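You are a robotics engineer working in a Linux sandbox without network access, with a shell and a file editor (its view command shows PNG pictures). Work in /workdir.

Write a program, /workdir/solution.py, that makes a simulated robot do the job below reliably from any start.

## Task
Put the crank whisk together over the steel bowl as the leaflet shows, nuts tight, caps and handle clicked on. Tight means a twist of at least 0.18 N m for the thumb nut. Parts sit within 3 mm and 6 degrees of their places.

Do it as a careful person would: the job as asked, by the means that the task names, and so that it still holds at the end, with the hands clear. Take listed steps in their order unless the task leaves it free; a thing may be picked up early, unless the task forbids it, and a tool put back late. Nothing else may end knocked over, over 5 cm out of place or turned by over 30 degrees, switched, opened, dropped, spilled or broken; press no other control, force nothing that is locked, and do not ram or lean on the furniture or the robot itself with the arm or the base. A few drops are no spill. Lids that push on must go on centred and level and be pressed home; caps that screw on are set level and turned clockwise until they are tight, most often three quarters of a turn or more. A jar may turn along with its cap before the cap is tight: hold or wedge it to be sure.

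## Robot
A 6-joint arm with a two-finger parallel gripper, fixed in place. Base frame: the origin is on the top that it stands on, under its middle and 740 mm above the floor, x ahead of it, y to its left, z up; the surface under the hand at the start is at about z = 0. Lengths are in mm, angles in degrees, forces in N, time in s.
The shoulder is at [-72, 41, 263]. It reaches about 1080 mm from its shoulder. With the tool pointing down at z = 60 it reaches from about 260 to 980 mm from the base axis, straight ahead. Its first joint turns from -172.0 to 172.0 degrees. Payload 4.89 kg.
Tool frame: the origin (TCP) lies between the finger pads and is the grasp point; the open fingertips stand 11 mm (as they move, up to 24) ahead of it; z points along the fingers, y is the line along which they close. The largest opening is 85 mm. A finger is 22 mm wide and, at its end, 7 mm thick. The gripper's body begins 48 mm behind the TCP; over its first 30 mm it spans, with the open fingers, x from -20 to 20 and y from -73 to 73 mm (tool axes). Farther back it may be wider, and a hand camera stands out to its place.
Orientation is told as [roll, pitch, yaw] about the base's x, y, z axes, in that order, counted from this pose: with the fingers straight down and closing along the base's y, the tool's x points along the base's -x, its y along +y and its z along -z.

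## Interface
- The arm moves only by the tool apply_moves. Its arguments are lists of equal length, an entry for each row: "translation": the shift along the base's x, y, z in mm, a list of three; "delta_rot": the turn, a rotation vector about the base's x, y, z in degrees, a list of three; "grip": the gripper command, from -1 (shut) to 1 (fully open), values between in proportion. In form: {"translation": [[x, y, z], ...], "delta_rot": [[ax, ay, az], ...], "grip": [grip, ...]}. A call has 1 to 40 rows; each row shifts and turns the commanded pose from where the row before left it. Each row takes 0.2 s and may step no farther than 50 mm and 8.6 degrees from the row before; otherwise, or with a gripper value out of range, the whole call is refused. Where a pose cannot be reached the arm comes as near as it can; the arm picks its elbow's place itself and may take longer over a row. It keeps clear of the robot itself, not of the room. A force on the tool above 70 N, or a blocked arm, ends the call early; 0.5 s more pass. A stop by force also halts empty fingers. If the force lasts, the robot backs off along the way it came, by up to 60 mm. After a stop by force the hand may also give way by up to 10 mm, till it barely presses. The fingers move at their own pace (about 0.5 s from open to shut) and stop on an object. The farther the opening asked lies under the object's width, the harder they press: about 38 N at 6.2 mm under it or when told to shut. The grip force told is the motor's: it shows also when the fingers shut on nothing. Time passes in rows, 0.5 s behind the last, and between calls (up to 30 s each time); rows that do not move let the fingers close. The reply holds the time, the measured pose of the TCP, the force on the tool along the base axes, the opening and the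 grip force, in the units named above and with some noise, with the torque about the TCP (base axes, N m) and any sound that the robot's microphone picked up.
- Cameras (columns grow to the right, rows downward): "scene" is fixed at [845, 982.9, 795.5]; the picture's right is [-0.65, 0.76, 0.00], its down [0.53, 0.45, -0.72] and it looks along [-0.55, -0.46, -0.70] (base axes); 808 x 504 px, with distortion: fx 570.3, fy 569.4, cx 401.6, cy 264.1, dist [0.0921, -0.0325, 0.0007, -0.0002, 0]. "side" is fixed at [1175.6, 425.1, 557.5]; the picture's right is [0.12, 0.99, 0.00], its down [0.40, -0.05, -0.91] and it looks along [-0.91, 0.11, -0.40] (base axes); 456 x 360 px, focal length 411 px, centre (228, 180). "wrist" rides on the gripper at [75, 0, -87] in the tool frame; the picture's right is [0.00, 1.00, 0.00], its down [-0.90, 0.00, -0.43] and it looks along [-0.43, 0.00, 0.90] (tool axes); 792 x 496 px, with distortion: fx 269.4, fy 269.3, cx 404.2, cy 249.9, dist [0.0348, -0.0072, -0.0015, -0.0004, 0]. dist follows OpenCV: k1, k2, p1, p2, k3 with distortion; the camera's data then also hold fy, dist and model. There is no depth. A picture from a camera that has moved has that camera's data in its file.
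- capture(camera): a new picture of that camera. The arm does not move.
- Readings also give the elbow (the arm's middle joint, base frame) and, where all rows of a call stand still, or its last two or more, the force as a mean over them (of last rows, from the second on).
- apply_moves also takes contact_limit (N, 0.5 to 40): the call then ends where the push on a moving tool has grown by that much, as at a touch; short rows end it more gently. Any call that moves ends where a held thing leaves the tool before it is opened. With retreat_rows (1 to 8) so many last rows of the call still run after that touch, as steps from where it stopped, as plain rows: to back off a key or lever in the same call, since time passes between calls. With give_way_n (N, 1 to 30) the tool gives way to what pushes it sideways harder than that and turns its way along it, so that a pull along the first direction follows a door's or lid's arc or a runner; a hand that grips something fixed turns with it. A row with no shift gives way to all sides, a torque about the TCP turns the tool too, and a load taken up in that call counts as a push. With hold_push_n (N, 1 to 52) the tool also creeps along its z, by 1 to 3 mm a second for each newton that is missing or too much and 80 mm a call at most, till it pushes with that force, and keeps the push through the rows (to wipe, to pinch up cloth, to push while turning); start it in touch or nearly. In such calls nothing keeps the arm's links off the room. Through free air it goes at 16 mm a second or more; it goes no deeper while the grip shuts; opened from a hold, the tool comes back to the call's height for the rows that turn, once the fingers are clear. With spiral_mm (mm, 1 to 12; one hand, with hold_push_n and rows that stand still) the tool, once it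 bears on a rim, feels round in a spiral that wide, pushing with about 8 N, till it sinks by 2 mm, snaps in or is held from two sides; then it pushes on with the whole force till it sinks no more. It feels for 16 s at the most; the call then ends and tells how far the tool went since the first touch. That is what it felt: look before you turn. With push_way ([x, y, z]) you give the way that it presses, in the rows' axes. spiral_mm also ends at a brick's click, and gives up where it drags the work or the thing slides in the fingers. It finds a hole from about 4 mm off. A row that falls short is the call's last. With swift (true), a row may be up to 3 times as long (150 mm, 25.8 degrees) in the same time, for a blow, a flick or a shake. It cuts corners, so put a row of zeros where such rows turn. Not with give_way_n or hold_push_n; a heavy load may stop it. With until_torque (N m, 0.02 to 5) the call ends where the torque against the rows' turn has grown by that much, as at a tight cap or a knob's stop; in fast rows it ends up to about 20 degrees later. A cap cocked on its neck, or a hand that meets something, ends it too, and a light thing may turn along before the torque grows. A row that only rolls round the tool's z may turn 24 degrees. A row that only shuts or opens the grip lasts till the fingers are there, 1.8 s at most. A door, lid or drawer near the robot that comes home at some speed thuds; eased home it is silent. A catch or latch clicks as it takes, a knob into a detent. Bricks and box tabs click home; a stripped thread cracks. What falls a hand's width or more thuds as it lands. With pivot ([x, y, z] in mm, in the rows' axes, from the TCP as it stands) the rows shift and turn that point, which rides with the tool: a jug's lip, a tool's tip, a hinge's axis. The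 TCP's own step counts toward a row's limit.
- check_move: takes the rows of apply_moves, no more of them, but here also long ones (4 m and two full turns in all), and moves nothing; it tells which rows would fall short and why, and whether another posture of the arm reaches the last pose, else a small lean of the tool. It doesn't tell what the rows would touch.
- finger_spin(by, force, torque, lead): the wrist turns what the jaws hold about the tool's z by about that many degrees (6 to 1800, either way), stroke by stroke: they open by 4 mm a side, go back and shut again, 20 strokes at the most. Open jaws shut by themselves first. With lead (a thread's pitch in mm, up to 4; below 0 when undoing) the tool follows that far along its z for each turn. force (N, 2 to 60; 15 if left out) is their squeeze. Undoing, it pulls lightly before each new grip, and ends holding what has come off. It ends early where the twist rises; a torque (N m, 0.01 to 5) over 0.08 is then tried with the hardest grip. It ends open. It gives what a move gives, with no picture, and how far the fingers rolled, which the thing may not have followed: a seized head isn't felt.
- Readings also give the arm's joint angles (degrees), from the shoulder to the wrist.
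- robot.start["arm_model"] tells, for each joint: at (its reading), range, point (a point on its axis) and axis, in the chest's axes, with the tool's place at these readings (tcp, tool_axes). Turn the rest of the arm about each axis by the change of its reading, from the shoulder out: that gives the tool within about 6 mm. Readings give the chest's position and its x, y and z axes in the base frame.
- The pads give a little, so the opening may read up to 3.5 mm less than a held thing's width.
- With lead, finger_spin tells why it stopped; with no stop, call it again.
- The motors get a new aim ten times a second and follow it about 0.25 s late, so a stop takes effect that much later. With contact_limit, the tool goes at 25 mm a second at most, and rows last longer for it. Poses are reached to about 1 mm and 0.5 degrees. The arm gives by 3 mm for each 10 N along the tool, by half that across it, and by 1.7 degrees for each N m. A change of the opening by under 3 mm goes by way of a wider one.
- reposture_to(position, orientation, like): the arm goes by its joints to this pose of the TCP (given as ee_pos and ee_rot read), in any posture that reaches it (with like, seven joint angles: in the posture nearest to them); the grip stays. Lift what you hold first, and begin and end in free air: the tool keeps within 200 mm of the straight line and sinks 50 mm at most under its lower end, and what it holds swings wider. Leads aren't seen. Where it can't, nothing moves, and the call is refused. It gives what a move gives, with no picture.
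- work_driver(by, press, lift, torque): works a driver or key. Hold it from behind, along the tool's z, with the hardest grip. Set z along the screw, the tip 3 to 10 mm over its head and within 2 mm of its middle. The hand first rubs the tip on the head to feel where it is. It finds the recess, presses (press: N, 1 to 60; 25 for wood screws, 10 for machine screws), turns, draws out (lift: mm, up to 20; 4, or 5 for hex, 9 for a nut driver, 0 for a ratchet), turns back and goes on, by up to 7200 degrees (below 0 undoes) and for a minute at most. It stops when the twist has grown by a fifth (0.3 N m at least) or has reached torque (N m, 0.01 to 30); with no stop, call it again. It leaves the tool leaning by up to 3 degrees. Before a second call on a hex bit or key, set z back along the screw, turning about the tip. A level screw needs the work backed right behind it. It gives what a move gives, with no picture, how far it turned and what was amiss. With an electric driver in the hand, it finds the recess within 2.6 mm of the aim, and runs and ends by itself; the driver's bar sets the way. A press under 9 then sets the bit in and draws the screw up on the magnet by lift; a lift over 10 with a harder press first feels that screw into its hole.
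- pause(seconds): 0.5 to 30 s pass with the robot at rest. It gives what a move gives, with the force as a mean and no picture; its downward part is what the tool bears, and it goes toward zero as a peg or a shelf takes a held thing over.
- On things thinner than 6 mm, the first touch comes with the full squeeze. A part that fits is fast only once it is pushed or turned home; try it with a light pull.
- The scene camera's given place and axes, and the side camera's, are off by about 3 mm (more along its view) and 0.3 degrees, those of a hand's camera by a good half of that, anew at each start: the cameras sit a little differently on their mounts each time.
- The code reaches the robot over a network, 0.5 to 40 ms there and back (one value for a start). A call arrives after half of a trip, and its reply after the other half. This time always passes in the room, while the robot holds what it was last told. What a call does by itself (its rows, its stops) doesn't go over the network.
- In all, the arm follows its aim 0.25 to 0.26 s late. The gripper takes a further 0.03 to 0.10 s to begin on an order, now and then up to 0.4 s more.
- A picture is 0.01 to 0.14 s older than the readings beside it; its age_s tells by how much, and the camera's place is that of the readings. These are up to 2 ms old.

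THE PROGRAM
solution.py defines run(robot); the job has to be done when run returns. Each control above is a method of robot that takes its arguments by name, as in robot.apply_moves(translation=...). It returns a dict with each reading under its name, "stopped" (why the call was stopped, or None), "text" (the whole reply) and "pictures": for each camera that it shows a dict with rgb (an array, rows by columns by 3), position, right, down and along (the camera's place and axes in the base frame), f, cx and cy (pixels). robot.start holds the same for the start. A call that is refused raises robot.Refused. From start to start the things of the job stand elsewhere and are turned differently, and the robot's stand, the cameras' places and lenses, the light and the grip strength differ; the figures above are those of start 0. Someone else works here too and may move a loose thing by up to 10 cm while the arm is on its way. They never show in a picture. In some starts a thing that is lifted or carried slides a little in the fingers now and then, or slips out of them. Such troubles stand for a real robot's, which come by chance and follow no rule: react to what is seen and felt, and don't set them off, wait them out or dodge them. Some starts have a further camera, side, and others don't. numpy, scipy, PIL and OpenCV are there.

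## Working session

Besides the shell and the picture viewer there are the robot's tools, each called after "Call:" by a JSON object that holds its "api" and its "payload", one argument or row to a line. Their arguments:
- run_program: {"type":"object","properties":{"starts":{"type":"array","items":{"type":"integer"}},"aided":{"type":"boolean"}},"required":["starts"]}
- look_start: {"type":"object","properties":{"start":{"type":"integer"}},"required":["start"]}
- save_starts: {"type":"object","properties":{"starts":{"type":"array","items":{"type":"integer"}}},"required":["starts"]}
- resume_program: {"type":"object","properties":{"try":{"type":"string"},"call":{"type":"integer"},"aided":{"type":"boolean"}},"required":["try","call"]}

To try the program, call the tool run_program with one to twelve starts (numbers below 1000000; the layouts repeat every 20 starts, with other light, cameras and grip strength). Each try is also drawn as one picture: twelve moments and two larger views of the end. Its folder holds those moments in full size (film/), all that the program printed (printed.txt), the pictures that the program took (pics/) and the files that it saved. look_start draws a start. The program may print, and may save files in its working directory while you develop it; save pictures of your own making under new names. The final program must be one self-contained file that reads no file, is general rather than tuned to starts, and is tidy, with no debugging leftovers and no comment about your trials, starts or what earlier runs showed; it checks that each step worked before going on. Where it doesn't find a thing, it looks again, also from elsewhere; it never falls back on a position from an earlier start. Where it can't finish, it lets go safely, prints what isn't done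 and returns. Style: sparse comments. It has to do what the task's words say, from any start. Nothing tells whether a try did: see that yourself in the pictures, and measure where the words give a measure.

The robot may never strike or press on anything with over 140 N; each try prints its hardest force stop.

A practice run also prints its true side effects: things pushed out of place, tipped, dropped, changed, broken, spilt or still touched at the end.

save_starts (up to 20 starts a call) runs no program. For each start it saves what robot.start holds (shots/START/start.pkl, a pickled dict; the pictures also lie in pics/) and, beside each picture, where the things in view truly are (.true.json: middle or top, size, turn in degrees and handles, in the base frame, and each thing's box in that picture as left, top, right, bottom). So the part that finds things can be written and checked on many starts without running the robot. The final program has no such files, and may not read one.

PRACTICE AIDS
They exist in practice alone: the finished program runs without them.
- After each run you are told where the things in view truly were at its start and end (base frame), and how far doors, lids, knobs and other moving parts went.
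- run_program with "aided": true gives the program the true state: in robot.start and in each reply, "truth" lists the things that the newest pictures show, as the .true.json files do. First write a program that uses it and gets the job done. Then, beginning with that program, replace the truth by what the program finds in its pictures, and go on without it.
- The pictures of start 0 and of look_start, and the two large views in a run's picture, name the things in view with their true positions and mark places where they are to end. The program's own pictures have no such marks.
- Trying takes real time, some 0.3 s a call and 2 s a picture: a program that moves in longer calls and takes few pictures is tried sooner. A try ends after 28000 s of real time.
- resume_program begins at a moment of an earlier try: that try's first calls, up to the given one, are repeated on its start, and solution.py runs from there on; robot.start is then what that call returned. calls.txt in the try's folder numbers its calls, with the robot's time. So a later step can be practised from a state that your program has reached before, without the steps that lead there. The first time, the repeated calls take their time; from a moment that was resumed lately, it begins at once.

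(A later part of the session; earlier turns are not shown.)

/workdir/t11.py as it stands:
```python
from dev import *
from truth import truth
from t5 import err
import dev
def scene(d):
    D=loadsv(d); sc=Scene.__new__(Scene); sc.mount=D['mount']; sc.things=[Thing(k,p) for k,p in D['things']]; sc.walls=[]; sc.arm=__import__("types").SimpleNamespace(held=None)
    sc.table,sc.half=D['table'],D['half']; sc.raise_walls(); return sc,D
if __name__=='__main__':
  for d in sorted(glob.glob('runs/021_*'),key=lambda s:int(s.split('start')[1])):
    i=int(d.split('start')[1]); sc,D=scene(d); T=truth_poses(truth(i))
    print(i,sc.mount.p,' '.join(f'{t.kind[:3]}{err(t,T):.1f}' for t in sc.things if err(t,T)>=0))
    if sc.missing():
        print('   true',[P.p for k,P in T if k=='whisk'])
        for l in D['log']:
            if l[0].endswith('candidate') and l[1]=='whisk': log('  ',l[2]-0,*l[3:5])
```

```bash
cd /workdir && cat src/h_plans.py src/z_debug.py build.py
```

```text
# ---------------------------------------------------------------- choosing grasps

HOVER, MAKESHIFT = 65.0, 12.0
# A grip gives the tool in the part's axes; one that costs MAKESHIFT or more is only good for moving the part aside.
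Grip = collections.namedtuple("Grip", "tool width opening cost")
Plan = collections.namedtuple("Plan", "thing grip spin back lift cost")
LEANS = (0, 8, -8, 15, -15, 22, -22, 30, -30, 45, -45)


def grips_at(tool, width, cost):
    """A wide grip, and one for tight places."""
    return [Grip(tool, width, width + 18, cost), Grip(tool, width, width + 10, cost + 2)]


def pinch(width, floor, lean, yaw=0.0, centre=ZERO, cost=0.0):
    """Grips with the pads' lowest corner at the height floor of the part."""
    tool, sine = tool_pose(ZERO, yaw, lean), np.sin(np.radians(lean))
    tips = centre + (floor + 11 * abs(sine)) * Z + 12 * sine * heading(yaw)
    return grips_at(tool.shifted(tips - tip_ahead(width) * tool.axis), width, cost + abs(lean) / 12 + (lean > 0) * lean / 60)


def rolled(grip, roll):
    """The same grip from a hand that leans sideways."""
    tips = Pose(grip.tool.out(tip_ahead(grip.width) * Z))
    tool = tips @ Pose(ZERO, turn(roll * heading(bearing(grip.tool.R[:, 1]) + 90))) @ tips.inverse() @ grip.tool
    lowest = tool.out(hand_skin(round(grip.opening))[0])[:, 2].min()
    return grip._replace(tool=tool.shifted(max(1.5 - lowest, 0) * Z), cost=grip.cost + MAKESHIFT + abs(roll) / 4)


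def small_grips(width, floor, top_width, top_floor):
    plain = [grip for lean in LEANS for grip in pinch(width, floor, lean)]
    high = [grip for lean in LEANS for grip in pinch(top_width, top_floor, lean, cost=MAKESHIFT)]
    return plain + high + [rolled(grip, roll) for grip in plain + high if grip.opening < grip.width + 11 for roll in (-20, -10, 10, 20)]


def whisk_grips():
    def across(z, lean, width, beyond, cost):
        tool = tool_pose(z * Z, 0, lean)
        return grips_at(tool.shifted((beyond - tip_ahead(width)) * tool.axis), width, MAKESHIFT + cost + abs(abs(lean) - 90) / 20)

    slants = (0, 15, -15, 30, -30, 45, -45, 60, -60, 75, -75, 90, 110, 130)
    return ([grip for lean in slants for grip in pinch(9, 5.5 + max(lean - 90, 0) * 0.45, lean, cost=-abs(lean) / 20)]
            + [grip for lean in slants[:9] for grip in pinch(7, 17, lean, cost=6)]
            + [grip for lean in (45, 60, 75, 90, 105, 120, 135) for side in (-1, 1) for grip in across(-31, side * lean, 7, 9, 0)]
            + [grip for lean in range(-120, 121, 15) for grip in across(1, lean, 50, 8, 3)]
            + [grip for lean in (45, 60, 75, 90, 105, 120, 135) for side in (-1, 1) for grip in across(-79, side * lean, 33, 8, 8)])


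def rim_grip(lean, side):
    tool = Pose([98.5, 0, 103], turn(12 * Y) @ tool_pose(ZERO, 90 * side, lean).R)
    return Grip(tool, 2, 38, abs(lean) / 8)


def all_grips(kind):
    if kind == "ring":
        return [grip for lean in LEANS for yaw in (90, -90) for grip in pinch(12, 6, lean, yaw, 50 * X)]
    if kind == "bowl":
        return [rim_grip(lean, side) for lean in LEANS[:9] for side in (-1, 1)]
    if kind == "bridge":
        holes = [tool_pose(27 * Z, yaw) for yaw in (90, -90)]
        return ([Grip(tool, 41.5, 62, 0) for tool in holes]
                + [grip for lean in LEANS[:9] for yaw in range(0, 360, 45)
                   for grip in pinch(8, 30, lean, yaw, cost=5 if yaw % 180 == 90 else MAKESHIFT)])
    if kind == "crank":
        return ([grip for lean in LEANS for yaw in (0, 180) for grip in pinch(21.5, 16, lean, yaw)]
                + [grip for lean in LEANS for yaw in (45, 135, 225, 315) for grip in pinch(55, 2.5, lean, yaw, cost=MAKESHIFT)]
                + [grip for lean in LEANS for yaw in range(0, 360, 30) for grip in pinch(6, 48, lean, yaw, CRANK_ARM * X, 2 * MAKESHIFT)])
    if kind == "funnel":
        return [grip for lean in LEANS for grip in pinch(58, 48, lean)]
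    if kind == "whisk":
        return whisk_grips()
    return small_grips(*{"spacer": (22, 19, 22, 29), "nut": (28, 4.5, 28, 9), "gear": (27, 2.5, 18, 11), "cap": (16, 2.5, 16, 6),
                         "handle": (22.5, 14, 23, 23), "blue cap": (21, 2.5, 21, 7)}[kind])


HOLLOW = ("ring", "bowl", "bridge")


def symmetries(kind):
    return [Pose()] if kind in ("bridge", "crank") else spins(10)


@functools.lru_cache(maxsize=None)
def grips_of(kind):
    """The grips in which the hand keeps off the part itself, the best first."""
    own = Obstacles(SHAPES[kind].solids)

    def clear(grip):
        fingers, hand = (grip.tool.out(points) for points in hand_skin(round(grip.opening)))
        return kind in HOLLOW or min(own.gap(fingers), own.gap(hand)) > 0.3

    return sorted(filter(clear, all_grips(kind)), key=lambda grip: grip.cost)


def easiest_way_in(clearance, tool, thing=None):
    """The strain of the best straight way for the open hand to a pose at a thing, and where that way begins."""
    if clearance.strain([tool]) == np.inf:
        return np.inf, HOVER * Z
    y = tool.R[:, 1]
    ways = [-tool.axis, unit(Z - y[2] * y)]
    if thing is not None and thing.kind not in HOLLOW:
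        own = Obstacles(thing.solids)
        ways += [way for way in (turn(angle * y) @ ways[1] for angle in (25, -25, 50, -50, 75, -75))]
        ways = ways[:1] + [way for way in ways[1:] if all(own.gap(tool.shifted(step * way).out(points)) > 0.3 for step in (6, 15, 30)
                                                          for points in (clearance.fingers, clearance.hand))]
    best = np.inf, HOVER * ways[0]
    for rank, way in enumerate(ways):
        if best[0] > 0.3 * rank + 1:
            strain = 0.3 * rank + clearance.strain([tool.shifted(share * HOVER * way) for share in (1, 0.6, 0.3, 0.1, 0)])
            best = min(best, (strain, HOVER * way), key=lambda item: item[0])
    return best


def hangs(thing):
    return thing.pose.p[2] > 80 and thing.pose.tilt < 9


class Lifts:
    """Ways to take a thing out from among its neighbours without catching them, each a list of shifts."""
    WAYS = [[70 * Z]] + [[reach * heading(angle) + up * Z, reach * heading(angle) + 70 * Z]
                         for reach, up in ((14, 12), (25, 4), (45, 4), (80, 4)) for angle in range(0, 360, 30)]

    def __init__(self, thing, others):
        self.points = thing.pose.out(skin_of(thing.kind))
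        hangs = thing.pose.p[2] > 80 and thing.pose.tilt < 9
        self.ways = [[(125 if thing.kind == "whisk" else 70) * Z]] if hangs else self.WAYS
        self.around = Obstacles([solid for other in others for solid in other.solids
                                 if not hangs and Obstacles([solid]).gap(self.points) > -9])
        self.least, self.verdicts = min(self.around.gap(self.points), 1.5) - 1.2, {}

    def __iter__(self):
        for index, shifts in enumerate(self.ways):
            if index not in self.verdicts:
                steps = np.vstack([np.linspace(a, b, int(norm(b - a) / 4) + 2)[1:] for a, b in zip([ZERO, *shifts], shifts)])
                self.verdicts[index] = all(self.around.gap(self.points + step) > self.least for step in steps)
            if self.verdicts[index]:
                yield shifts


def passing(tool, shifts):
    return [tool.shifted(a + share * (b - a)) for a, b in zip([ZERO, *shifts], shifts) for share in (0.25, 0.5, 0.75, 1)]


def ranked(clearance, poses, grasp, slant=0.0):
    """The poses of a part at which the hand has room for this grasp, each with its strain, the easiest first."""
    found = []
    for pose in poses:
        tool = pose @ grasp
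        strain = clearance.strain([tool]) if tool.axis[2] < -0.05 else np.inf
        if strain < np.inf:
            found.append((strain + abs(posture(tool)[5]) / 300 + slant * abs(tool.R[2, 1]), pose))
    return sorted(found, key=lambda item: item[0])


def placings(scene, thing, grasp, opening, seats, entry, turning, most):
    """The poses of the part at which it can be set down and let go, each with its strain, the easiest first."""
    clearance, found = Clearance(scene.solids(thing), opening), []
    for strain, pose in ranked(clearance, [seat @ spin for seat in seats for spin in symmetries(thing.kind)], grasp, 3):
        tool = pose @ grasp
        strain += clearance.strain([tool.shifted(rise * Z) for rise in (entry + 40, entry / 2 + 10, 8)])
        if strain < np.inf and turning:
            strain += clearance.strain([pose @ upright(ZERO, angle) @ grasp for angle in np.linspace(-turning, turning, 7)])
        if strain < np.inf:
            strain += easiest_way_in(clearance, tool)[0]
        if strain < np.inf:
            found.append((strain / 2, pose))
        if len(found) == most:
            break
    return sorted(found, key=lambda item: item[0])


def choose(scene, thing, grips, seats, entry=0.0, turning=0.0, barred=(), without=()):
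    """The best way to take a thing with one of the grips so that it can be set on one of the seats, or None."""
    others = [other for other in scene.things if other not in (thing, *without)]
    solids, cover, ways_up, best = scene.solids(thing, *without), scene.cover(thing, *without), Lifts(thing, others), None
    for grip in grips:
        if not any(ways_up) or best and grip.cost + 1.5 >= best.cost:
            break
        opened, shut, takes = Clearance(solids, grip.opening), Clearance(solids, grip.width), []
        for strain, pose in ranked(opened, [thing.pose @ spin for spin in symmetries(thing.kind)], grip.tool, 3 * (thing.kind != "bowl")):
            tool = pose @ grip.tool
            if any(alike(tool, other) for other in barred):
                continue
            way_in, back = easiest_way_in(opened, tool, thing)
            lift = way_in < np.inf and next((shifts for shifts in ways_up if shut.strain(passing(tool, shifts)) < np.inf), None)
            if lift:
                blind = hidden_by(cover, thing.pose.out(LOOKS[thing.kind].inner), (tool.shifted(back) @ scene.mount).p).mean()
                takes.append((grip.cost + 0.7 * (strain + way_in) + 3 * blind + len(lift) - 1, thing.pose.inverse() @ pose, back, lift))
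            if len(takes) == 4:
                break
        if takes:
            cost, spin, back, lift = min(takes, key=lambda take: take[0])
            if not best or cost < best.cost:
                places = placings(scene, thing, grip.tool, grip.width + 10, seats, entry, turning, 2)
                if places:
                    best = cheapest([best, Plan(thing, grip, spin, back, lift, cost + 0.5 * places[0][0])])
    return best


def cheapest(plans):
    return min(filter(None, plans), key=lambda plan: plan.cost, default=None)


def alike(a, b):
    return norm(a.p - b.p) < 25 and norm(turn_vector(a.R @ b.R.T)) < 20


def free_spots(scene, thing):
    """Poses on bare table, in easy reach, for setting a thing down."""
    points = scene.table.out(sheet_of(*[(90 - half, half - 90) for half in scene.half], 15, 35))
    room = Obstacles([MOUNT_PLATE, *scene.solids(thing)]).distances(points).min(0)
    radius = norm(flat(points - SHOULDER))
    worth = np.minimum(room, 130) - 0.5 * np.maximum(np.abs(radius - 580) - 130, 0) - 0.03 * norm(points - thing.pose.p)
    spots = []
    for _ in range(2):
        best = flat(points[worth.argmax()])
        worth[norm(flat(points) - best) < 90] = -np.inf
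        inward = bearing(SHOULDER - best)
        if thing.kind == "whisk":
            axes = [turn(85 * heading(inward + 90 + yaw)) @ Z for yaw in (0, 60, -60)]
            spots += [along(best + 30 * flat(axis) + whisk_height(85) * Z, axis) for axis in axes]
        else:
            spots += [upright(best, inward + yaw) for yaw in (range(0, 360, 45) if thing.kind in ("crank", "bridge") else [0])]
    return spots


import pickle, time  #D
DEBUG = {"n": 0, "calls": 0}  #D
#D
#D
def log(*items):  #D
    def text(x):  #D
        if isinstance(x, (float, np.floating)): return f"{x:.2f}"  #D
        if isinstance(x, np.ndarray): return "[" + " ".join(f"{v:.1f}" for v in x.ravel()) + "]"  #D
        if isinstance(x, (list, tuple)): return "(" + " ".join(map(text, x)) + ")"  #D
        return str(x)  #D
    with open("log.txt", "a") as f: print(*map(text, items), file=f)  #D
#D
#D
def note(reply):  #D
    DEBUG["calls"] += 1  #D
    with open("replies.txt", "a") as f: print(DEBUG["calls"], reply["text"].replace("\n", " | "), file=f)  #D
    sounds = [line for line in reply["text"].splitlines() if any(w in line for w in ("sound", "heard", "click", "thud", "crack"))]  #D
    if reply["stopped"] or sounds: log("   ! call", DEBUG["calls"], str(reply["stopped"]).split(";")[0][:110], *sounds)  #D
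#D
#D
def keep(view, scene, reply):  #D
    DEBUG["n"] += 1  #D
    log(f"   pic {DEBUG['n']}")  #D
    pickle.dump(dict(tool=(view.tool.p, view.tool.R), width=view.width, mount=(view.mount.p, view.mount.R), focal=view.focal, centre=view.centre, dist=view.dist, png=cv2.imencode(".png", view.rgb)[1], state=state(scene), truth=reply.get("truth"), time=scene.arm.reply["time_s"]), open(f"p{DEBUG['n']:03d}.pkl", "wb"))  #D
#D
#D
def state(scene):  #D
    hosts = [None if t.host is None else -1 if t.host is scene.arm else scene.things.index(t.host) for t in scene.things]  #D
    return dict(things=[(t.kind, t.pose.p, t.pose.R, h) for t, h in zip(scene.things, hosts)], tint=scene.tint, half=scene.half, table=None if scene.table is None else (scene.table.p, scene.table.R))  #D
#D
#D
def dump(scene):  #D
    import resource  #D
    log("END", scene.arm.reply["time_s"], time.process_time(), resource.getrusage(resource.RUSAGE_SELF).ru_maxrss // 1000, "MB")  #D
    pickle.dump(state(scene), open("end.pkl", "wb"))  #D
import glob,sys
final=len(sys.argv)>1
text=''.join(open(f).read() for f in sorted(glob.glob('/workdir/src/*.py')) if not(final and 'z_debug' in f))
if final: text=''.join(l for l in text.splitlines(True) if not l.rstrip().endswith('#D'))
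compile(text,'solution.py','exec'); open('/workdir/solution.py','w').write(text); print(len(text.splitlines()),'lines')
```

```bash
cd /workdir && cat src/i_job.py
```

```text
# ---------------------------------------------------------------- the job

# How far over its seat a part first meets its host, the push that seats it, and the way it must still be screwed down.
Joint = collections.namedtuple("Joint", "entry force thread clicks", defaults=(0.0, False))
JOINTS = {"ring": Joint(5, 6), "bowl": Joint(12, 6), "spacer": Joint(65, 8), "bridge": Joint(25, 8), "nut": Joint(13, 6, thread=8),
          "whisk": Joint(99, 6), "gear": Joint(28, 6), "cap": Joint(10, 6, clicks=True), "funnel": Joint(28, 6), "crank": Joint(57, 8),
          "handle": Joint(18, 6, clicks=True), "blue cap": Joint(12, 6, clicks=True)}
ORDER = ["ring", "bowl", "spacer", "spacer", "bridge", "nut", "nut", "whisk", "whisk", "gear", "gear", "cap", "cap", "funnel", "crank",
         "handle", "blue cap"]
TURNING = {"nut": 90.0, "gear": 35.0}
NUT_TORQUE, NUT_PITCH = 0.28, 1.25


class Job:
    def __init__(self, robot):
        self.robot, self.arm = robot, Arm(robot)
        self.scene = Scene(robot, self.arm)
        self.grip, self.bias, self.safe, self.barred, self.done = None, Pose(), None, [], 0

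    def assemble(self):
        self.scene.survey()
        stand = self.scene.all("stand")[0]
        self.install("ring", stand, Pose(18 * Z))
        self.install("bowl", stand, Pose(18 * Z))
        for side in (-1, 1):
            self.install("spacer", stand, Pose([side * POST, 0, 93]))
        bridge = self.install("bridge", stand, upright(133 * Z, 0 if stand.pose.into(SHOULDER)[1] < 0 else 180))
        for side in (-1, 1):
            self.install("nut", stand, Pose([side * POST, 0, 145]))
        self.measure(bridge, SLIDE_TURN)
        whisks = [self.install("whisk", bridge, Pose([side * SPINDLE, 0, 12])) for side in (-1, 1)]
        for whisk in whisks:
            self.install("gear", whisk, Pose(4 * Z))
        for whisk in whisks:
            self.install("cap", whisk, Pose(22 * Z))
        self.install("funnel", bridge, Pose([0, TAB, -16]))
        crank = self.install("crank", bridge, Pose(16 * Z))
        self.install("handle", crank, Pose([CRANK_ARM, 0, 45]))
        self.install("blue cap", bridge, Pose(61 * Z))
        self.measure(crank, SLIDE_TURN)  #D

    def install(self, kind, host, seat):
        self.barred = []
        for attempt in range(8):
            log("==", kind, attempt, self.arm.reply["time_s"], time.process_time())  #D
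            try:
                self.recover()
                thing = self.fetch(kind, host.pose @ seat)
                self.build_in(thing, host, seat)
                self.done += 1
                return thing
            except (Trouble, self.robot.Refused) as trouble:
                log("TROUBLE", str(trouble))  #D
                reason = trouble
        raise Trouble(f"the {kind} could not be built in: {reason}")

    def recover(self):
        """Backs out of whatever went wrong; sets down a held part, or looks for one that fell."""
        arm, thing = self.arm, self.arm.held
        fell = thing is not None and arm.width < 0.6
        if fell:
            thing.hand_over(None)
            arm.held = None
            self.scene.things.remove(thing)
        if self.safe is not None:
            safe, self.safe = self.safe, None
            arm.follow([safe], 8)
        if fell:
            self.scene.refresh(thing.pose.p)
        elif thing is not None:
            self.set_down()

    def leave(self):
        """Ends with an empty hand, well over the table."""
        for attempt in range(3):
            try:
                self.recover()
                self.arm.opening = 85 if self.arm.opening > 60 else self.arm.opening
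                for pose in Clearance.raised(self.arm.aim, 340)[::-1]:
                    if self.scene.travel(skeleton(pose)[0]):
                        return
            except (Trouble, self.robot.Refused):
                continue

    # ------------------------------------------------------------ taking and setting down

    def plan_to_build(self, kind, goal, without=()):
        grips = [grip for grip in grips_of(kind) if grip.cost < MAKESHIFT and (kind != "nut" or grip.tool.axis[2] < -0.999)]
        return cheapest(choose(self.scene, thing, grips, [goal], JOINTS[kind].entry, TURNING.get(kind, 0), self.barred, without)
                        for thing in self.scene.loose(kind))

    def plan_to_move(self, things, without=()):
        return cheapest(choose(self.scene, thing, grips_of(thing.kind), free_spots(self.scene, thing), 0, 0, self.barred, without)
                        for thing in things)

    def plan_to_clear(self, things):
        """A way to move the nearest loose part that makes it harder to get at one of these things."""
        def distance(other):
            return min(norm(flat(other.pose.p - thing.pose.p)) for thing in things)

        near = sorted((other for other in self.scene.things if other.host is None and other.kind in JOINTS and 0 < distance(other) < 190),
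                      key=distance)
        free = self.plan_to_move(things, near)
        if free is None:
            return None
        tool = free.thing.pose @ free.spin @ free.grip.tool
        way = passing(tool, [free.back]) + passing(tool, free.lift) + [tool]
        hand = np.vstack([pose.out(points) for pose in way for points in (*hand_skin(round(free.grip.opening)),
                                                                          free.grip.tool.into(skin_of(free.thing.kind)))])
        plans = (self.plan_to_move([other]) for other in sorted(near, key=lambda other: Obstacles(other.solids).gap(hand))[:2])
        return next(filter(None, plans), None)

    def fetch(self, kind, goal):
        """Takes a loose part in a way that suits its seat; first makes room or moves it if there is no such way."""
        for attempt in range(6):
            plan = self.plan_to_build(kind, goal)
            if plan:
                self.pick(plan)
                return plan.thing
            things = self.scene.loose(kind)
            plan = self.plan_to_move(things) or self.plan_to_clear(things)
            if plan is None:
                break
            self.pick(plan)
            self.set_down()
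        raise Trouble("no way to take it")

    def confirm(self, thing):
        """Makes sure that a thing is where it is taken to be."""
        scene = self.scene
        view, before = scene.picture(), thing.pose
        matched = scene.refine(thing, [view], 5, doubt=4)
        share = likeness(thing, [view], scene.cover(thing))
        log("  confirm", thing.pose.p, thing.pose.p - before.p, share or -1.0, matched)  #D
        if share is not None and (share < 0.5 or matched < 0.25):
            scene.seek(thing)
            raise Trouble("it is not where it was")

    def pick(self, plan):
        arm, thing, self.grip = self.arm, plan.thing, plan.grip
        log("  plan", thing.kind, angle_between(plan.grip.tool.axis, -Z), plan.grip.opening, plan.cost, plan.lift)  #D
        arm.opening = plan.grip.opening
        tool = thing.pose @ plan.spin @ plan.grip.tool
        if not (self.scene.travel(tool.shifted(plan.back)) and arm.reaches([tool])):
            self.barred.append(tool)
            raise Trouble("no way there")
        self.confirm(thing)
        thing.pose = thing.pose @ plan.spin
        tool = thing.pose @ plan.grip.tool
        self.safe = tool.shifted(plan.back)
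        arm.settle(self.safe, 1.5)
        if not arm.feel(tool.shifted(0.03 * plan.back), 12):
            self.barred.append(tool)
            raise Trouble("the hand met something")
        arm.settle(tool, 0.7)
        arm.grip(0)
        log("  width", arm.width, plan.grip.width)  #D
        if abs(arm.width - plan.grip.width + 0.5) > (4 if plan.grip.cost < MAKESHIFT else 9) or arm.width < 0.6:
            arm.grip(plan.grip.opening)
            raise Trouble("the grasp missed")
        thing.host, thing.seat, arm.held = arm, plan.grip.tool.inverse().shifted(arm.tool.into(tool.p) * (X + Z)), thing
        self.note_hold()
        self.safe = tool.shifted(plan.lift[-1])
        for shift in plan.lift:
            if not arm.feel(tool.shifted(shift), 15):
                raise Trouble("it is caught")
        self.safe = None
        self.regard()  #D

    def seen_hold(self, view):
        """How the held part seems to sit in the tool's axes, or None if the picture does not show it."""
        thing, tool = self.arm.held, self.arm.tool
        x, y, z = tool.R.T
        ways = np.r_[slides(x, z, y), swings(x, y, z, lever=thing.pose.p - tool.out(15 * Z))]
        loose = 3 if thing.kind in ("bowl", "bridge", "crank") else 0.3
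        pose, matched = fit(thing.shape, thing.pose, [view], ways, self.scene.cover(thing), 6, True, np.array([1, 3, 0.3, loose, 3, loose]))
        log("   seen", (pose.p - thing.pose.p) @ tool.R, turn_vector(pose.R @ thing.pose.R.T) @ tool.R, matched)  #D
        return tool.inverse() @ pose if matched > 0.3 else None

    def note_hold(self):
        """Takes a picture of the part while it still rests, to tell later slides by."""
        thing, view = self.arm.held, self.scene.picture()
        level = unit(cross(Z, self.arm.tool.R[:, 1]))
        pose, matched = fit(thing.shape, thing.pose, [view], slides(level), self.scene.cover(thing), 0, True, 1.0)
        log("   held", (pose.p - thing.pose.p) @ self.arm.tool.R, matched)  #D
        if matched > 0.4:
            thing.pose = pose
        seen = self.seen_hold(view)
        self.bias = Pose() if seen is None else thing.seat.inverse() @ seen

    def regard(self):
        """Measures whether the held part has slid between the fingers."""
        thing, view = self.arm.held, self.scene.picture()
        seen = self.seen_hold(view)
        if seen is not None:
            seat = seen @ self.bias.inverse()
            log("  in hand", seat.p - thing.seat.p, turn_vector(seat.R @ thing.seat.R.T))  #D
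            if thing.kind == "bowl" or norm(seat.p - thing.seat.p) > 1.5 or norm(turn_vector(seat.R @ thing.seat.R.T)) > 2.5:
                thing.seat = seat
        return view

    def carry(self, seats, entry):
        """Takes the held part over the handiest of the seats; returns its pose there."""
        thing = self.arm.held
        for strain, pose in placings(self.scene, thing, self.grip.tool, self.grip.width + 10, seats, entry, TURNING.get(thing.kind, 0), 8):
            if self.scene.travel(pose.shifted((entry + 35) * Z) @ thing.seat.inverse()):
                self.safe = self.arm.aim
                return pose
        raise Trouble("no way to its place")

    def release(self, host):
        arm, thing = self.arm, self.arm.held
        thing.hand_over(host)
        arm.held = None
        roomy = Clearance(self.scene.solids(thing), self.grip.opening).of_hand(arm.tool) > 1
        arm.grip(self.grip.opening if roomy else self.grip.width + 10)
        self.withdraw(thing)

    def withdraw(self, thing):
        arm = self.arm
        self.safe = arm.aim.shifted(easiest_way_in(Clearance(self.scene.solids(thing), arm.opening), arm.aim, thing)[1])
        arm.follow([self.safe], 12)
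        self.safe = None

    def set_down(self):
        arm, thing = self.arm, self.arm.held
        rest = self.carry(free_spots(self.scene, thing), 0)
        self.regard()
        arm.follow([rest.shifted(8 * Z) @ thing.seat.inverse()], 8)
        arm.press(4, 8)
        arm.ease()
        self.release(None)
        thing.pose = rest.shifted(flat(thing.pose.p - rest.p))
        self.confirm(thing)

    # ------------------------------------------------------------ building in

    def measure(self, thing, ways):
        """Fits a thing to close pictures from several sides; tells whether they show it."""
        views = self.scene.look_at(thing)
        pose, matched = fit(thing.shape, thing.pose, views, ways, self.scene.cover(thing), 4, True) if views else (None, 0)
        log("  measure", thing.kind, views and pose.p - thing.pose.p, views and turn_vector(pose.R @ thing.pose.R.T), matched, len(views))  #D
        if matched > 0.3:
            thing.pose = pose
        return matched > 0.3

    def build_in(self, thing, host, seat):
        arm, joint = self.arm, JOINTS[thing.kind]
        seat = host.pose.inverse() @ self.carry([host.pose @ seat], joint.entry)
        for attempt in range(3):
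            view = self.regard()
            pose, matched = fit(host.shape, host.pose, [view], SLIDE, self.scene.cover(host), 4)  #D
            log("  host", pose.p - host.pose.p, matched, likeness(self.scene.all("stand")[0], [view], self.scene.cover(self.scene.all("stand")[0])) or -1.0)  #D
            goal = host.pose @ seat
            tool = goal @ thing.seat.inverse()
            arm.follow([tool.shifted((joint.entry + 8) * Z)], 10)
            arm.settle(tool.shifted((joint.entry + 4) * Z))
            if self.lower(thing, goal, joint, 3 + attempt):
                break
            arm.follow([arm.aim.shifted((self.safe.p[2] - arm.aim.p[2]) * Z), self.safe], 8)
        else:
            raise Trouble("it does not go in")
        arm.ease()
        if joint.thread:
            self.tighten(thing)
        else:
            self.release(host)
        thing.host, thing.seat = host, seat
        self.check(thing)

    def lower(self, thing, goal, joint, spiral):
        """Lets the held part down to its seat by feel."""
        arm, close = self.arm, 5 if joint.clicks else 1.8

        def left():
            return thing.pose.p[2] - goal.p[2] - joint.thread

        for stage in range(4):
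            before = np.inf
            while close < left() < before - 2:
                before = left()
                arm.press(joint.force, int(min(before, 75) / 3) + 5)
                log("   at", thing.pose.p - goal.p, np.array(arm.reply["force"]))  #D
            before = left()
            if before < close:
                break
            if thing.kind == "gear" and 14 < before < 21:
                axis, start = Pose(thing.pose.p), arm.aim
                angles = [*np.arange(2, 33, 2.0), *np.arange(24, -33, -2.0)][:40]
                arm.send([axis @ upright(ZERO, angle) @ axis.inverse() @ start for angle in angles], hold_push_n=joint.force, push_way=[0, 0, -1])
            else:
                arm.press(joint.force, spiral_mm=spiral)
            log("   felt", thing.pose.p - goal.p, np.array(arm.reply["force"]))  #D
            if left() > before - 1.5:
                return False
        if norm(flat(thing.pose.p - goal.p)) > 5 or left() > close:
            return False
        arm.heard = ""
        for force in (12, 20, 30, 40) if joint.clicks else ():
            arm.press(force, 6)
            log("   push", force, thing.pose.p - goal.p, np.array(arm.reply["force"]))  #D
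            if "click" in arm.heard:
                break
        return True

    def tighten(self, thing):
        arm = self.arm
        thing.hand_over(None)
        arm.held = None
        for attempt in range(5):
            arm.heard = ""
            arm.take(self.robot.finger_spin(by=1800, force=15, torque=NUT_TORQUE, lead=NUT_PITCH))
            log("   spun", arm.tool.p[2], arm.width)  #D
            if "rose to the torque" in arm.heard or "nothing" in arm.heard:
                break
        arm.opening = arm.width
        if arm.width < 35:
            arm.grip(42)
        self.withdraw(thing)

    def check(self, thing):
        view = self.scene.picture()
        cover = self.scene.cover(thing)
        pose, matched = fit(thing.shape, thing.pose, [view], slides(Z, self.arm.tool.R[:, 1]), cover, 4, creases=True)
        share = likeness(thing, [view], cover)
        log("  check", pose.p - thing.pose.p, matched, share or -1.0)  #D
        if thing.kind in ("bowl", "whisk", "crank"):
            self.measure(thing, SLIDE_TURN if thing.kind == "crank" else SLIDE)


def run(robot):
    job = Job(robot)
    try:
        job.assemble()
    except (Trouble, robot.Refused) as trouble:
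        print(f"Stopped, as {trouble}. Not built in: {', '.join(ORDER[job.done:])}.")
    finally:  #D
        dump(job.scene)  #D
    job.leave()
```

```bash
cd /workdir && ls runs | tail -30; cat dev.py sc.py lg.sh ev.py tv.py t16.py rv.py; ls /tmp/*.pkl; free -m; nproc
```

```text
018_start4
018_start5
018_start6
018_start7
018_start8
018_start9
019_start0
019_start7
020_start0
021_start1
021_start10
021_start11
021_start12
021_start13
021_start2
021_start3
021_start4
021_start6
021_start7
022_start3
023_start0
023_start1
023_start12
023_start14
023_start2
023_start3
023_start4
023_start5
023_start8
023_start9
import glob,pickle,sys,os
for _f in sorted(glob.glob('/workdir/src/*.py')): exec(compile(open(_f).read(),_f,'exec'))
np.set_printoptions(precision=2,suppress=True,linewidth=170)
def nominal():
    s,c=np.sin(np.radians(25.46)),np.cos(np.radians(25.46))
    return Pose([75,0,-87],np.c_[[0,1,0],[-c,0,-s],[-s,0,c]])
def loadview(n,mount):
    p=pickle.load(open(n if n.endswith('.pkl') else n+'.pkl','rb'))
    return View(p,Pose(p['ee_pos'],Rotation.from_euler('xyz',p['ee_rot'],degrees=True).as_matrix()@DOWN),p.get('grip') or 85,mount)
def overlay(view,items,scale=3,pad=25,solids=(),creases=False,size=None):
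    tr=[Trace(view,sh,pose,solids,3,creases) for sh,pose in items]
    px=np.vstack([t.pixel for t in tr])
    if not len(px): px=view.project(items[0][1].p)[None]
    H,W=view.rgb.shape[:2]
    lo=np.clip(px.min(0)-pad,0,[W-9,H-9]).astype(int); hi=np.clip(px.max(0)+pad,lo+8,[W,H]).astype(int)
    if size: scale=min(size/(hi-lo).max(),8)
    im=cv2.resize(view.rgb[lo[1]:hi[1],lo[0]:hi[0],::-1].copy(),None,fx=scale,fy=scale,interpolation=cv2.INTER_CUBIC)
    for q in px: cv2.circle(im,tuple(np.rint(((q-lo+.5)*scale-.5)*8).astype(int).tolist()),8,(255,0,255),-1,cv2.LINE_AA,3)
    return im
def sheet(ims,cols,name='/workdir/v/a.png'):
    H=max(i.shape[0] for i in ims);W=max(i.shape[1] for i in ims)
    out=np.zeros((H*-(-len(ims)//cols),W*cols,3),np.uint8)
    for k,i in enumerate(ims): out[k//cols*H:k//cols*H+i.shape[0],k%cols*W:k%cols*W+i.shape[1]]=i
    cv2.imwrite(name,out)
def mount1():
    return Pose([74.05,0.19,-87.74],turn([0.03,-0.03,-0.15])@nominal().R)
def pview(view,o,u,v,w,h,s,st=10):
    o,u,v=map(lambda a:np.asarray(a,float),(o,u,v))
    A,B=np.meshgrid((np.arange(int(w*s))+.5)/s-w/2,h/2-(np.arange(int(h*s))+.5)/s)
    uv=view.project(o+A[...,None]*u+B[...,None]*v).astype(np.float32)
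    im=cv2.remap(view.rgb,uv[...,0],uv[...,1],cv2.INTER_CUBIC)[...,::-1].copy()
    import geo
    return geo.grid(im,w,h,s,st)
def tri(views,uvs):
    A=np.zeros((3,3)); b=np.zeros(3)
    for v,uv in zip(views,uvs):
        d=v.rays(np.array([uv],float))[0]; M=np.eye(3)-np.outer(d,d); A+=M; b+=M@v.camera.p
    return np.linalg.solve(A,b)
from truth import truth as _truth
KIND={'whisk stand':'stand','bowl ring':'ring','footed steel bowl':'bowl','gear bridge':'bridge','spacer':'spacer','wire whisk':'whisk','small gear':'gear','crank gear':'crank','sugar funnel':'funnel','thumb nut':'nut','spindle cap':'cap','axle cap':'blue cap','crank knob':'handle'}
def truth_poses(T):
    out=[]
    for t in T:
        k=KIND.get(t['name'],t['name']); c=np.array(t['centre'],float); P=upright([c[0],c[1],t['foot_top_z'][0]],t['yaw'])
        if k=='bridge': P=P.shifted(-27.5*P.R[:,1])
        if k=='crank': P=P.shifted(-14.5*P.R[:,0])
        if k=='whisk': P=upright(c)
        out.append((k,P))
    return out
def loadsv(d):
    D=pickle.load(open(d+'/sv.pkl','rb'))
    for k in 'VBK':
        out=[]
        for x in D[k]: v=View.__new__(View); v.__dict__.update(x); out.append(v)
        D[k]=out
    return D
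from rv import *
class FakeArm:
    def __init__(s,tool,w): s.tool=s.pose=s.aim=tool; s.width=s.opening=w
    def reaches(s,p): return True
    def follow(s,p,*a,**k): s.tool=s.pose=s.aim=p[-1]
def scene_at(d,n):
    v=pic(d,n); sc=Scene.__new__(Scene); sc.arm=FakeArm(v.tool,v.width); sc.mount=v.mount; sc.lens=pic(d,n); st=v.state
    sc.things=v.things; sc.tint=st['tint']; sc.half=st['half']; sc.table=Pose(*st['table']); sc.arm.held=None
    poses=[t.pose for t in v.things]
    for t,h,p in zip(v.things,v.hosts,poses):
        if h is not None:
            t.host=sc.arm if h<0 else v.things[h]; t.seat=(v.tool if h<0 else poses[h]).inverse()@p
            if h<0: sc.arm.held=t
    sc.raise_walls(); return sc,v
#!/bin/bash
# lg.sh START [from-regex] [lines]
d=$(ls -d runs/*_start$1 | tail -1); [[ $1 == *_* ]] && d=runs/$1
grep -v "candidate\|   seen" $d/log.txt | sed 's/stopped in row [0-9]*: //; s/it sank and bears again, or is held from two sides/SANK/' | cut -c1-130 | awk -v r="${2:-.}" '$0~r{f=1} f' | head -${3:-60} | tr '\n' '|' | sed 's/| */|/g; s/|==/\n==/g; s/-0\.0\b/0/g; s/\b0\.0\b/0/g; s/\.00\b//g'; echo
import sys,re,glob
def rows(d):
    out={}
    for l in open(d+'/replies.txt'):
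        n=int(l.split()[0]); g=lambda k:(re.search(k+r': (\[[^\]]*\]|[-\d.]+)',l) or [0,''])[1]
        extra=[p.strip()[:70] for p in l.split('|') if p.strip().startswith(('stopped','heard'))]
        out[n]=f"{n} t{g('time_s')} {g('ee_pos')} f{g(' force')} w{g('grip_width')} {' '.join(extra)}".replace(', ',' ')
    return out
if __name__=='__main__':
    if sys.argv[2]=='lost':
        for d in sorted(glob.glob(f'runs/{sys.argv[1]}_*')):
            R=rows(d)
            for n,l in R.items():
                if 'left the tool' in l or 'thud' in l: print(d[5:],'\n   ',R[n-1],'\n   ',l)
    else:
        R=rows(sorted(glob.glob(f'runs/{sys.argv[1]}' if '_' in sys.argv[1] else f'runs/*_start{sys.argv[1]}'))[-1])
        for n in range(int(sys.argv[2]),int(sys.argv[3])+1): print(R[n])
from sc import *
MID={'stand':[0,0,79],'ring':[0,0,5.5],'bowl':[0,0,51.6],'bridge':[0,27.5,36.5],'spacer':[0,0,20],'whisk':[0,0,-33.5],'gear':[0,0,9],'crank':[14.5,0,31.5],'funnel':[0,0,31.5],'nut':[0,0,8],'cap':[0,0,7],'blue cap':[0,0,8],'handle':[0,0,18.5]}
def raw(d,n): return pickle.load(open(f'{d}/p{n:03d}.pkl','rb'))
def count(d): return len(glob.glob(d+'/p[0-9]*.pkl'))
def terr(kind,pose,T):
    if kind not in MID or not T: return None
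    c=pose.out(MID[kind]); C=[t for t in T if KIND.get(t['name'])==kind]
    if not C: return None
    t=min(C,key=lambda t:norm(np.array(t['centre'])-c)); return np.array(t['centre'])-c,t
if __name__=='__main__':
  if sys.argv[1]=='held':
    for d in sorted(glob.glob(f'runs/{sys.argv[2]}_*')):
        first=None; out=[]
        for n in range(1,count(d)+1):
            p=raw(d,n); H=[(k,Pose(a,R)) for k,a,R,h in p['state']['things'] if h==-1]
            if not H: first=None; continue
            k,P=H[0]; tool=Pose(*p['tool']); e=terr(k,P,p['truth'])
            if e is None: continue
            if first is None: first=tool.inverse()@P
            P0=tool@first; e,t=terr(k,P0,p['truth'])
            if norm(e)>1.7 or abs(t['tilt']-P0.tilt)>2.5: out.append(f"{n}{k[:4]} w{e.round(1)} t{(e@tool.R).round(1)} tilt{t['tilt']:.0f}/{P0.tilt:.0f}")
        print(d[9:],' | '.join(out).replace('  ',' '))
from t17 import *
import time
def walk(sc):
    stand=sc.all('stand')[0]; out=[]; J=Job.__new__(Job); J.scene=sc; J.barred=[]
    def step(kind,host,seat):
        t0=time.process_time(); goal=host.pose@seat; pl=J.plan_to_build(kind,goal); tag=''
        if pl is None: tag='STAGE'; pl=J.plan_to_move(sc.loose(kind))
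        while pl is None:
            c=J.plan_to_clear(sc.loose(kind))
            if c is None: break
            out.append(f'clear-{c.thing.kind}/{c.cost:.0f}'); c.thing.pose=free_spots(sc,c.thing)[0]
            pl=J.plan_to_build(kind,goal); tag=''
            if pl is None: tag='STAGE'; pl=J.plan_to_move(sc.loose(kind))
        t=pl.thing if pl else sc.loose(kind)[0]
        if not pl or pl.cost>4 or tag: out.append(f'{kind[:3]}:{tag}'+(f'{angle_between(pl.grip.tool.axis,-Z):.0f}w{pl.grip.width:.0f}/{pl.cost:.0f}'+('*' if len(pl.lift)>1 else '') if pl else 'NONE!!!')+f'({time.process_time()-t0:.0f}s)')
        t.host=host; t.seat=seat; return t
    step("ring", stand, Pose(18 * Z)); step("bowl", stand, Pose(18 * Z))
    for side in (-1, 1): step("spacer", stand, Pose([side * POST, 0, 93]))
    bridge = step("bridge", stand, upright(133 * Z, 0 if stand.pose.into(SHOULDER)[1] < 0 else 180))
    for side in (-1, 1): step("nut", stand, Pose([side * POST, 0, 145]))
    whisks = [step("whisk", bridge, Pose([side * SPINDLE, 0, 12])) for side in (-1, 1)]
    for whisk in whisks: step("gear", whisk, Pose(4 * Z))
    for whisk in whisks: step("cap", whisk, Pose(22 * Z))
    step("funnel", bridge, Pose([0, TAB, -16])); crank = step("crank", bridge, Pose(16 * Z))
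    step("handle", crank, Pose([CRANK_ARM, 0, 45])); step("blue cap", bridge, Pose(61 * Z))
    return ' '.join(out)
if __name__=='__main__':
  for i in map(int,sys.argv[1:]):
    sc=load(i); t0=time.process_time()
    print(i,walk(sc),round(time.process_time()-t0),flush=True)
from dev import *
import dev,json
dev.log=lambda *a:None
def pic(d,n,mount=None):
    p=pickle.load(open(f'{d}/p{n:03d}.pkl','rb')); v=View.__new__(View)
    v.rgb=cv2.imdecode(p['png'],1); v.focal,v.centre,v.dist,v.width=p['focal'],p['centre'],p['dist'],p['width']; v.tool=Pose(*p['tool']); v.mount=mount or Pose(*p['mount']); v.labels=None
    v.truth=p.get('truth'); v.time=p.get('time'); v.state=p['state']; v.things=[Thing(k,Pose(a,R)) for k,a,R,h in p['state']['things']]; v.hosts=[h for *_,h in p['state']['things']]
    if p['state']['tint'] is not None: label_colours(v,p['state']['tint'])
    return v
def draw(v,kinds=None,scale=1.0,crop=None):
    im=cv2.resize(v.rgb[...,::-1].copy(),None,fx=scale,fy=scale,interpolation=cv2.INTER_CUBIC if scale>1 else cv2.INTER_AREA)
    for t in v.things:
        if len(t.shape.edges) and (kinds is None or t.kind in kinds):
            for q in Trace(v,t.shape,t.pose,[s for o in v.things if o is not t for s in o.cover],1,True).pixel: cv2.circle(im,tuple(np.rint(((q+.5)*scale-.5)*8).astype(int).tolist()),5,(255,0,255),-1,cv2.LINE_AA,3)
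    if crop: im=im[int(crop[1]*scale):int(crop[3]*scale),int(crop[0]*scale):int(crop[2]*scale)]
    return im
def rundir(s): return sorted(glob.glob(f'/workdir/runs/{s}*' if '_' in s else f'/workdir/runs/*_start{s}'))[-1]
if __name__=='__main__':
    # rv.py start cols scale crop n n n
    d=rundir(sys.argv[1]); crop=None if sys.argv[4]=='-' else list(map(int,sys.argv[4].split(','))); ims=[]
    for n in sys.argv[5:]:
        im=draw(pic(d,int(n)),None,float(sys.argv[3]),crop).copy(); cv2.putText(im,n,(3,16),0,.6,(0,255,0),2); ims.append(im)
    sheet(ims,int(sys.argv[2]))
/tmp/held.pkl
/tmp/k0.pkl
/tmp/k1.pkl
/tmp/k2.pkl
/tmp/k3.pkl
/tmp/k4.pkl
/tmp/k5.pkl
/tmp/k6.pkl
/tmp/k7.pkl
/tmp/k8.pkl
/tmp/k9.pkl
/tmp/th0.pkl
/tmp/th1.pkl
/tmp/th10.pkl
/tmp/th11.pkl
/tmp/th12.pkl
/tmp/th13.pkl
/tmp/th2.pkl
/tmp/th3.pkl
/tmp/th4.pkl
/tmp/th6.pkl
/tmp/th7.pkl
               total        used        free      shared  buff/cache   available
Mem:            3987         351        3118          13         747        3635
Swap:              0           0           0
2
```

View /workdir/start0/pics/000_scene.png

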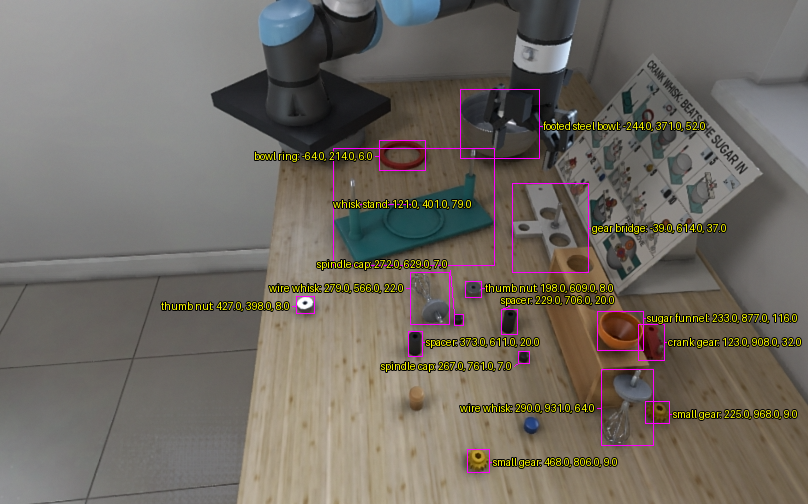

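```bash
cd /workdir && python3 ev.py 023 lost | cut -c1-150; ls runs/023_start3 | grep -v "^p[0-9]"; cat runs/023_start3/printed.txt | head; cat t17.py
```

```text
023_start1 
    38 t170.0 [-98.2 471.3 174.3] f[-0.1 0.6 -2.3] w4.3  
    39 t173.0 [-82.2 476.6 271.1] f[-0.3 0.3 1.0] w0.2 stopped in row 7: the held thing left the tool; the commanded pose is 
023_start1 
    86 t264.1 [657.5 331.5 113.0] f[0.2 -0.6 -0.1] w21.3  
    87 t267.0 [632.0 325.5 211.8] f[0.1 0.7 -0.7] w0.0 stopped in row 8: the held thing left the tool; the commanded pose is 
023_start1 
    247 t656.8 [713.9 542.1 98.1] f[-0.7 0.1 -1.3] w30.4  
    248 t662.1 [421.8 412.5 241.4] f[1.1 -0.1 0.7] w0.0 heard: thud stopped in row 19: the held thing left the tool; the commanded pose is
023_start1 
    495 t1373.1 [872.1 329.9 96.3] f[-0.2 -0.5 -0.6] w15.7  
    496 t1379.0 [476.1 304.2 283.9] f[0.1 -0.3 -0.2] w0.0 stopped in row 23: the held thing left the tool; the commanded pose is
023_start14 
    277 t737.5 [540.5 -163.7 28.0] f[-0.4 0.2 -0.3] w29.5  
    278 t742.4 [539.9 -163.8 96.6] f[1.0 -0.4 -0.1] w0.1 stopped in row 18: the held thing left the tool; the commanded pose is
023_start14 
    384 t926.0 [540.8 -162.1 98.3] f[-0.8 -0.1 -0.6] w27.7  
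    385 t928.6 [540.6 -163.7 64.3] f[-0.2 -0.2 0.0] w0.0 stopped in row 4: the held thing left the tool; the commanded pose is 
023_start2 
    60 t216.2 [667.3 -431.5 111.9] f[1.1 0.4 -0.4] w21.4  
    61 t219.6 [590.9 -404.1 232.5] f[-0.1 -0.3 -0.3] w0.0 heard: thud stopped in row 10: the held thing left the tool; the commanded pose is
023_start3 
    25 t121.8 [326.8 140.8 30.7] f[0.1 -0.5 1.0] w11.9  
    26 t125.4 [327.5 141.2 75.2] f[-0.1 0.8 -0.4] w0.0 stopped in row 13: the held thing left the tool; the commanded pose is
023_start4 
    434 t1338.1 [501.7 -98.8 234.9] f[2.0 1.2 16.4] w24.7  
    435 t1340.3 [501.5 -98.9 235.2] f[0.6 -0.6 0.6] w41.0 heard: thud
023_start4 
    440 t1353.2 [729.7 -319.9 28.0] f[0.0 -0.1 0.7] w20.6  
    441 t1357.1 [729.6 -319.9 79.0] f[-0.8 0.0 0.7] w0.1 stopped in row 15: the held thing left the tool; the commanded pose is
023_start4 
    707 t2023.1 [468.4 -57.8 266.4] f[-0.8 -0.2 -0.1] w20.2  
    708 t2029.4 [659.0 -281.2 102.9] f[0.1 -0.4 -0.1] w0.0 heard: thud stopped in row 26: the held thing left the tool; the commanded pose is
023_start9 
    216 t788.0 [739.2 149.5 38.7] f[0.1 -0.3 0.9] w8.6  
    217 t792.2 [739.9 148.7 92.2] f[-1.0 -0.3 0.3] w0.0 stopped in row 16: the held thing left the tool; the commanded pose is
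calls.txt
end.pkl
film
film.png
log.txt
pics
printed.txt
replies.txt
solution.py
from t11 import *
from t9 import fake
dev.log=lambda *a:None
def load(i):
    if i==0 and not os.path.exists('/tmp/th0.pkl'):
        sc,D=fake('runs/020_start0'); sc.identify(Search(D['V']+D['B']+D['K'],sc.table,sc.half,sc.things)); pickle.dump([(t.kind,t.pose) for t in sc.things],open('/tmp/th0.pkl','wb')); return sc
    sc,D=scene(f'runs/021_start{i}' if i else 'runs/020_start0'); sc.things=[Thing(k,p) for k,p in pickle.load(open(f'/tmp/th{i}.pkl','rb'))]; return sc
if __name__=='__main__':
  for i,kind,w,floor,far in ((0,'gear',27,2.5,1),(1,'gear',27,2.5,1),(12,'gear',27,2.5,1),(11,'nut',28,4.5,0)):
    sc=load(i); t=sorted(sc.all(kind),key=lambda t:norm(flat(t.pose.p-SHOULDER)))[-far]
    print(i,kind,norm(flat(t.pose.p-SHOULDER)).round())
    for nofun in (0,1):
      C=Clearance(sc.solids(t,*(sc.all('funnel') if nofun else [])),w+10)
      for roll in (0,5,-5,10,-10,16,-16):
        row=[]
        for lean in (0,5,-5,10,-10,15,-15,22,-22,30,-30,45,-45):
            g=pinch(w,floor,lean)[1].tool; c=Pose(5*Z); g=(c@Pose(ZERO,turn(roll*X))@c.inverse()@g).shifted(abs(np.sin(np.radians(roll)))*w/2*Z); best=-99
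            for yaw in range(0,360,6):
                T=t.pose@upright(ZERO,yaw)@g; q=posture(T)
                if q is not None: best=max(best,min(C.of_hand(T),C.of_arm(q)))
            row.append(f'{best:4.0f}')
        print('  ',nofun,f'{roll:3d}',*row)
```

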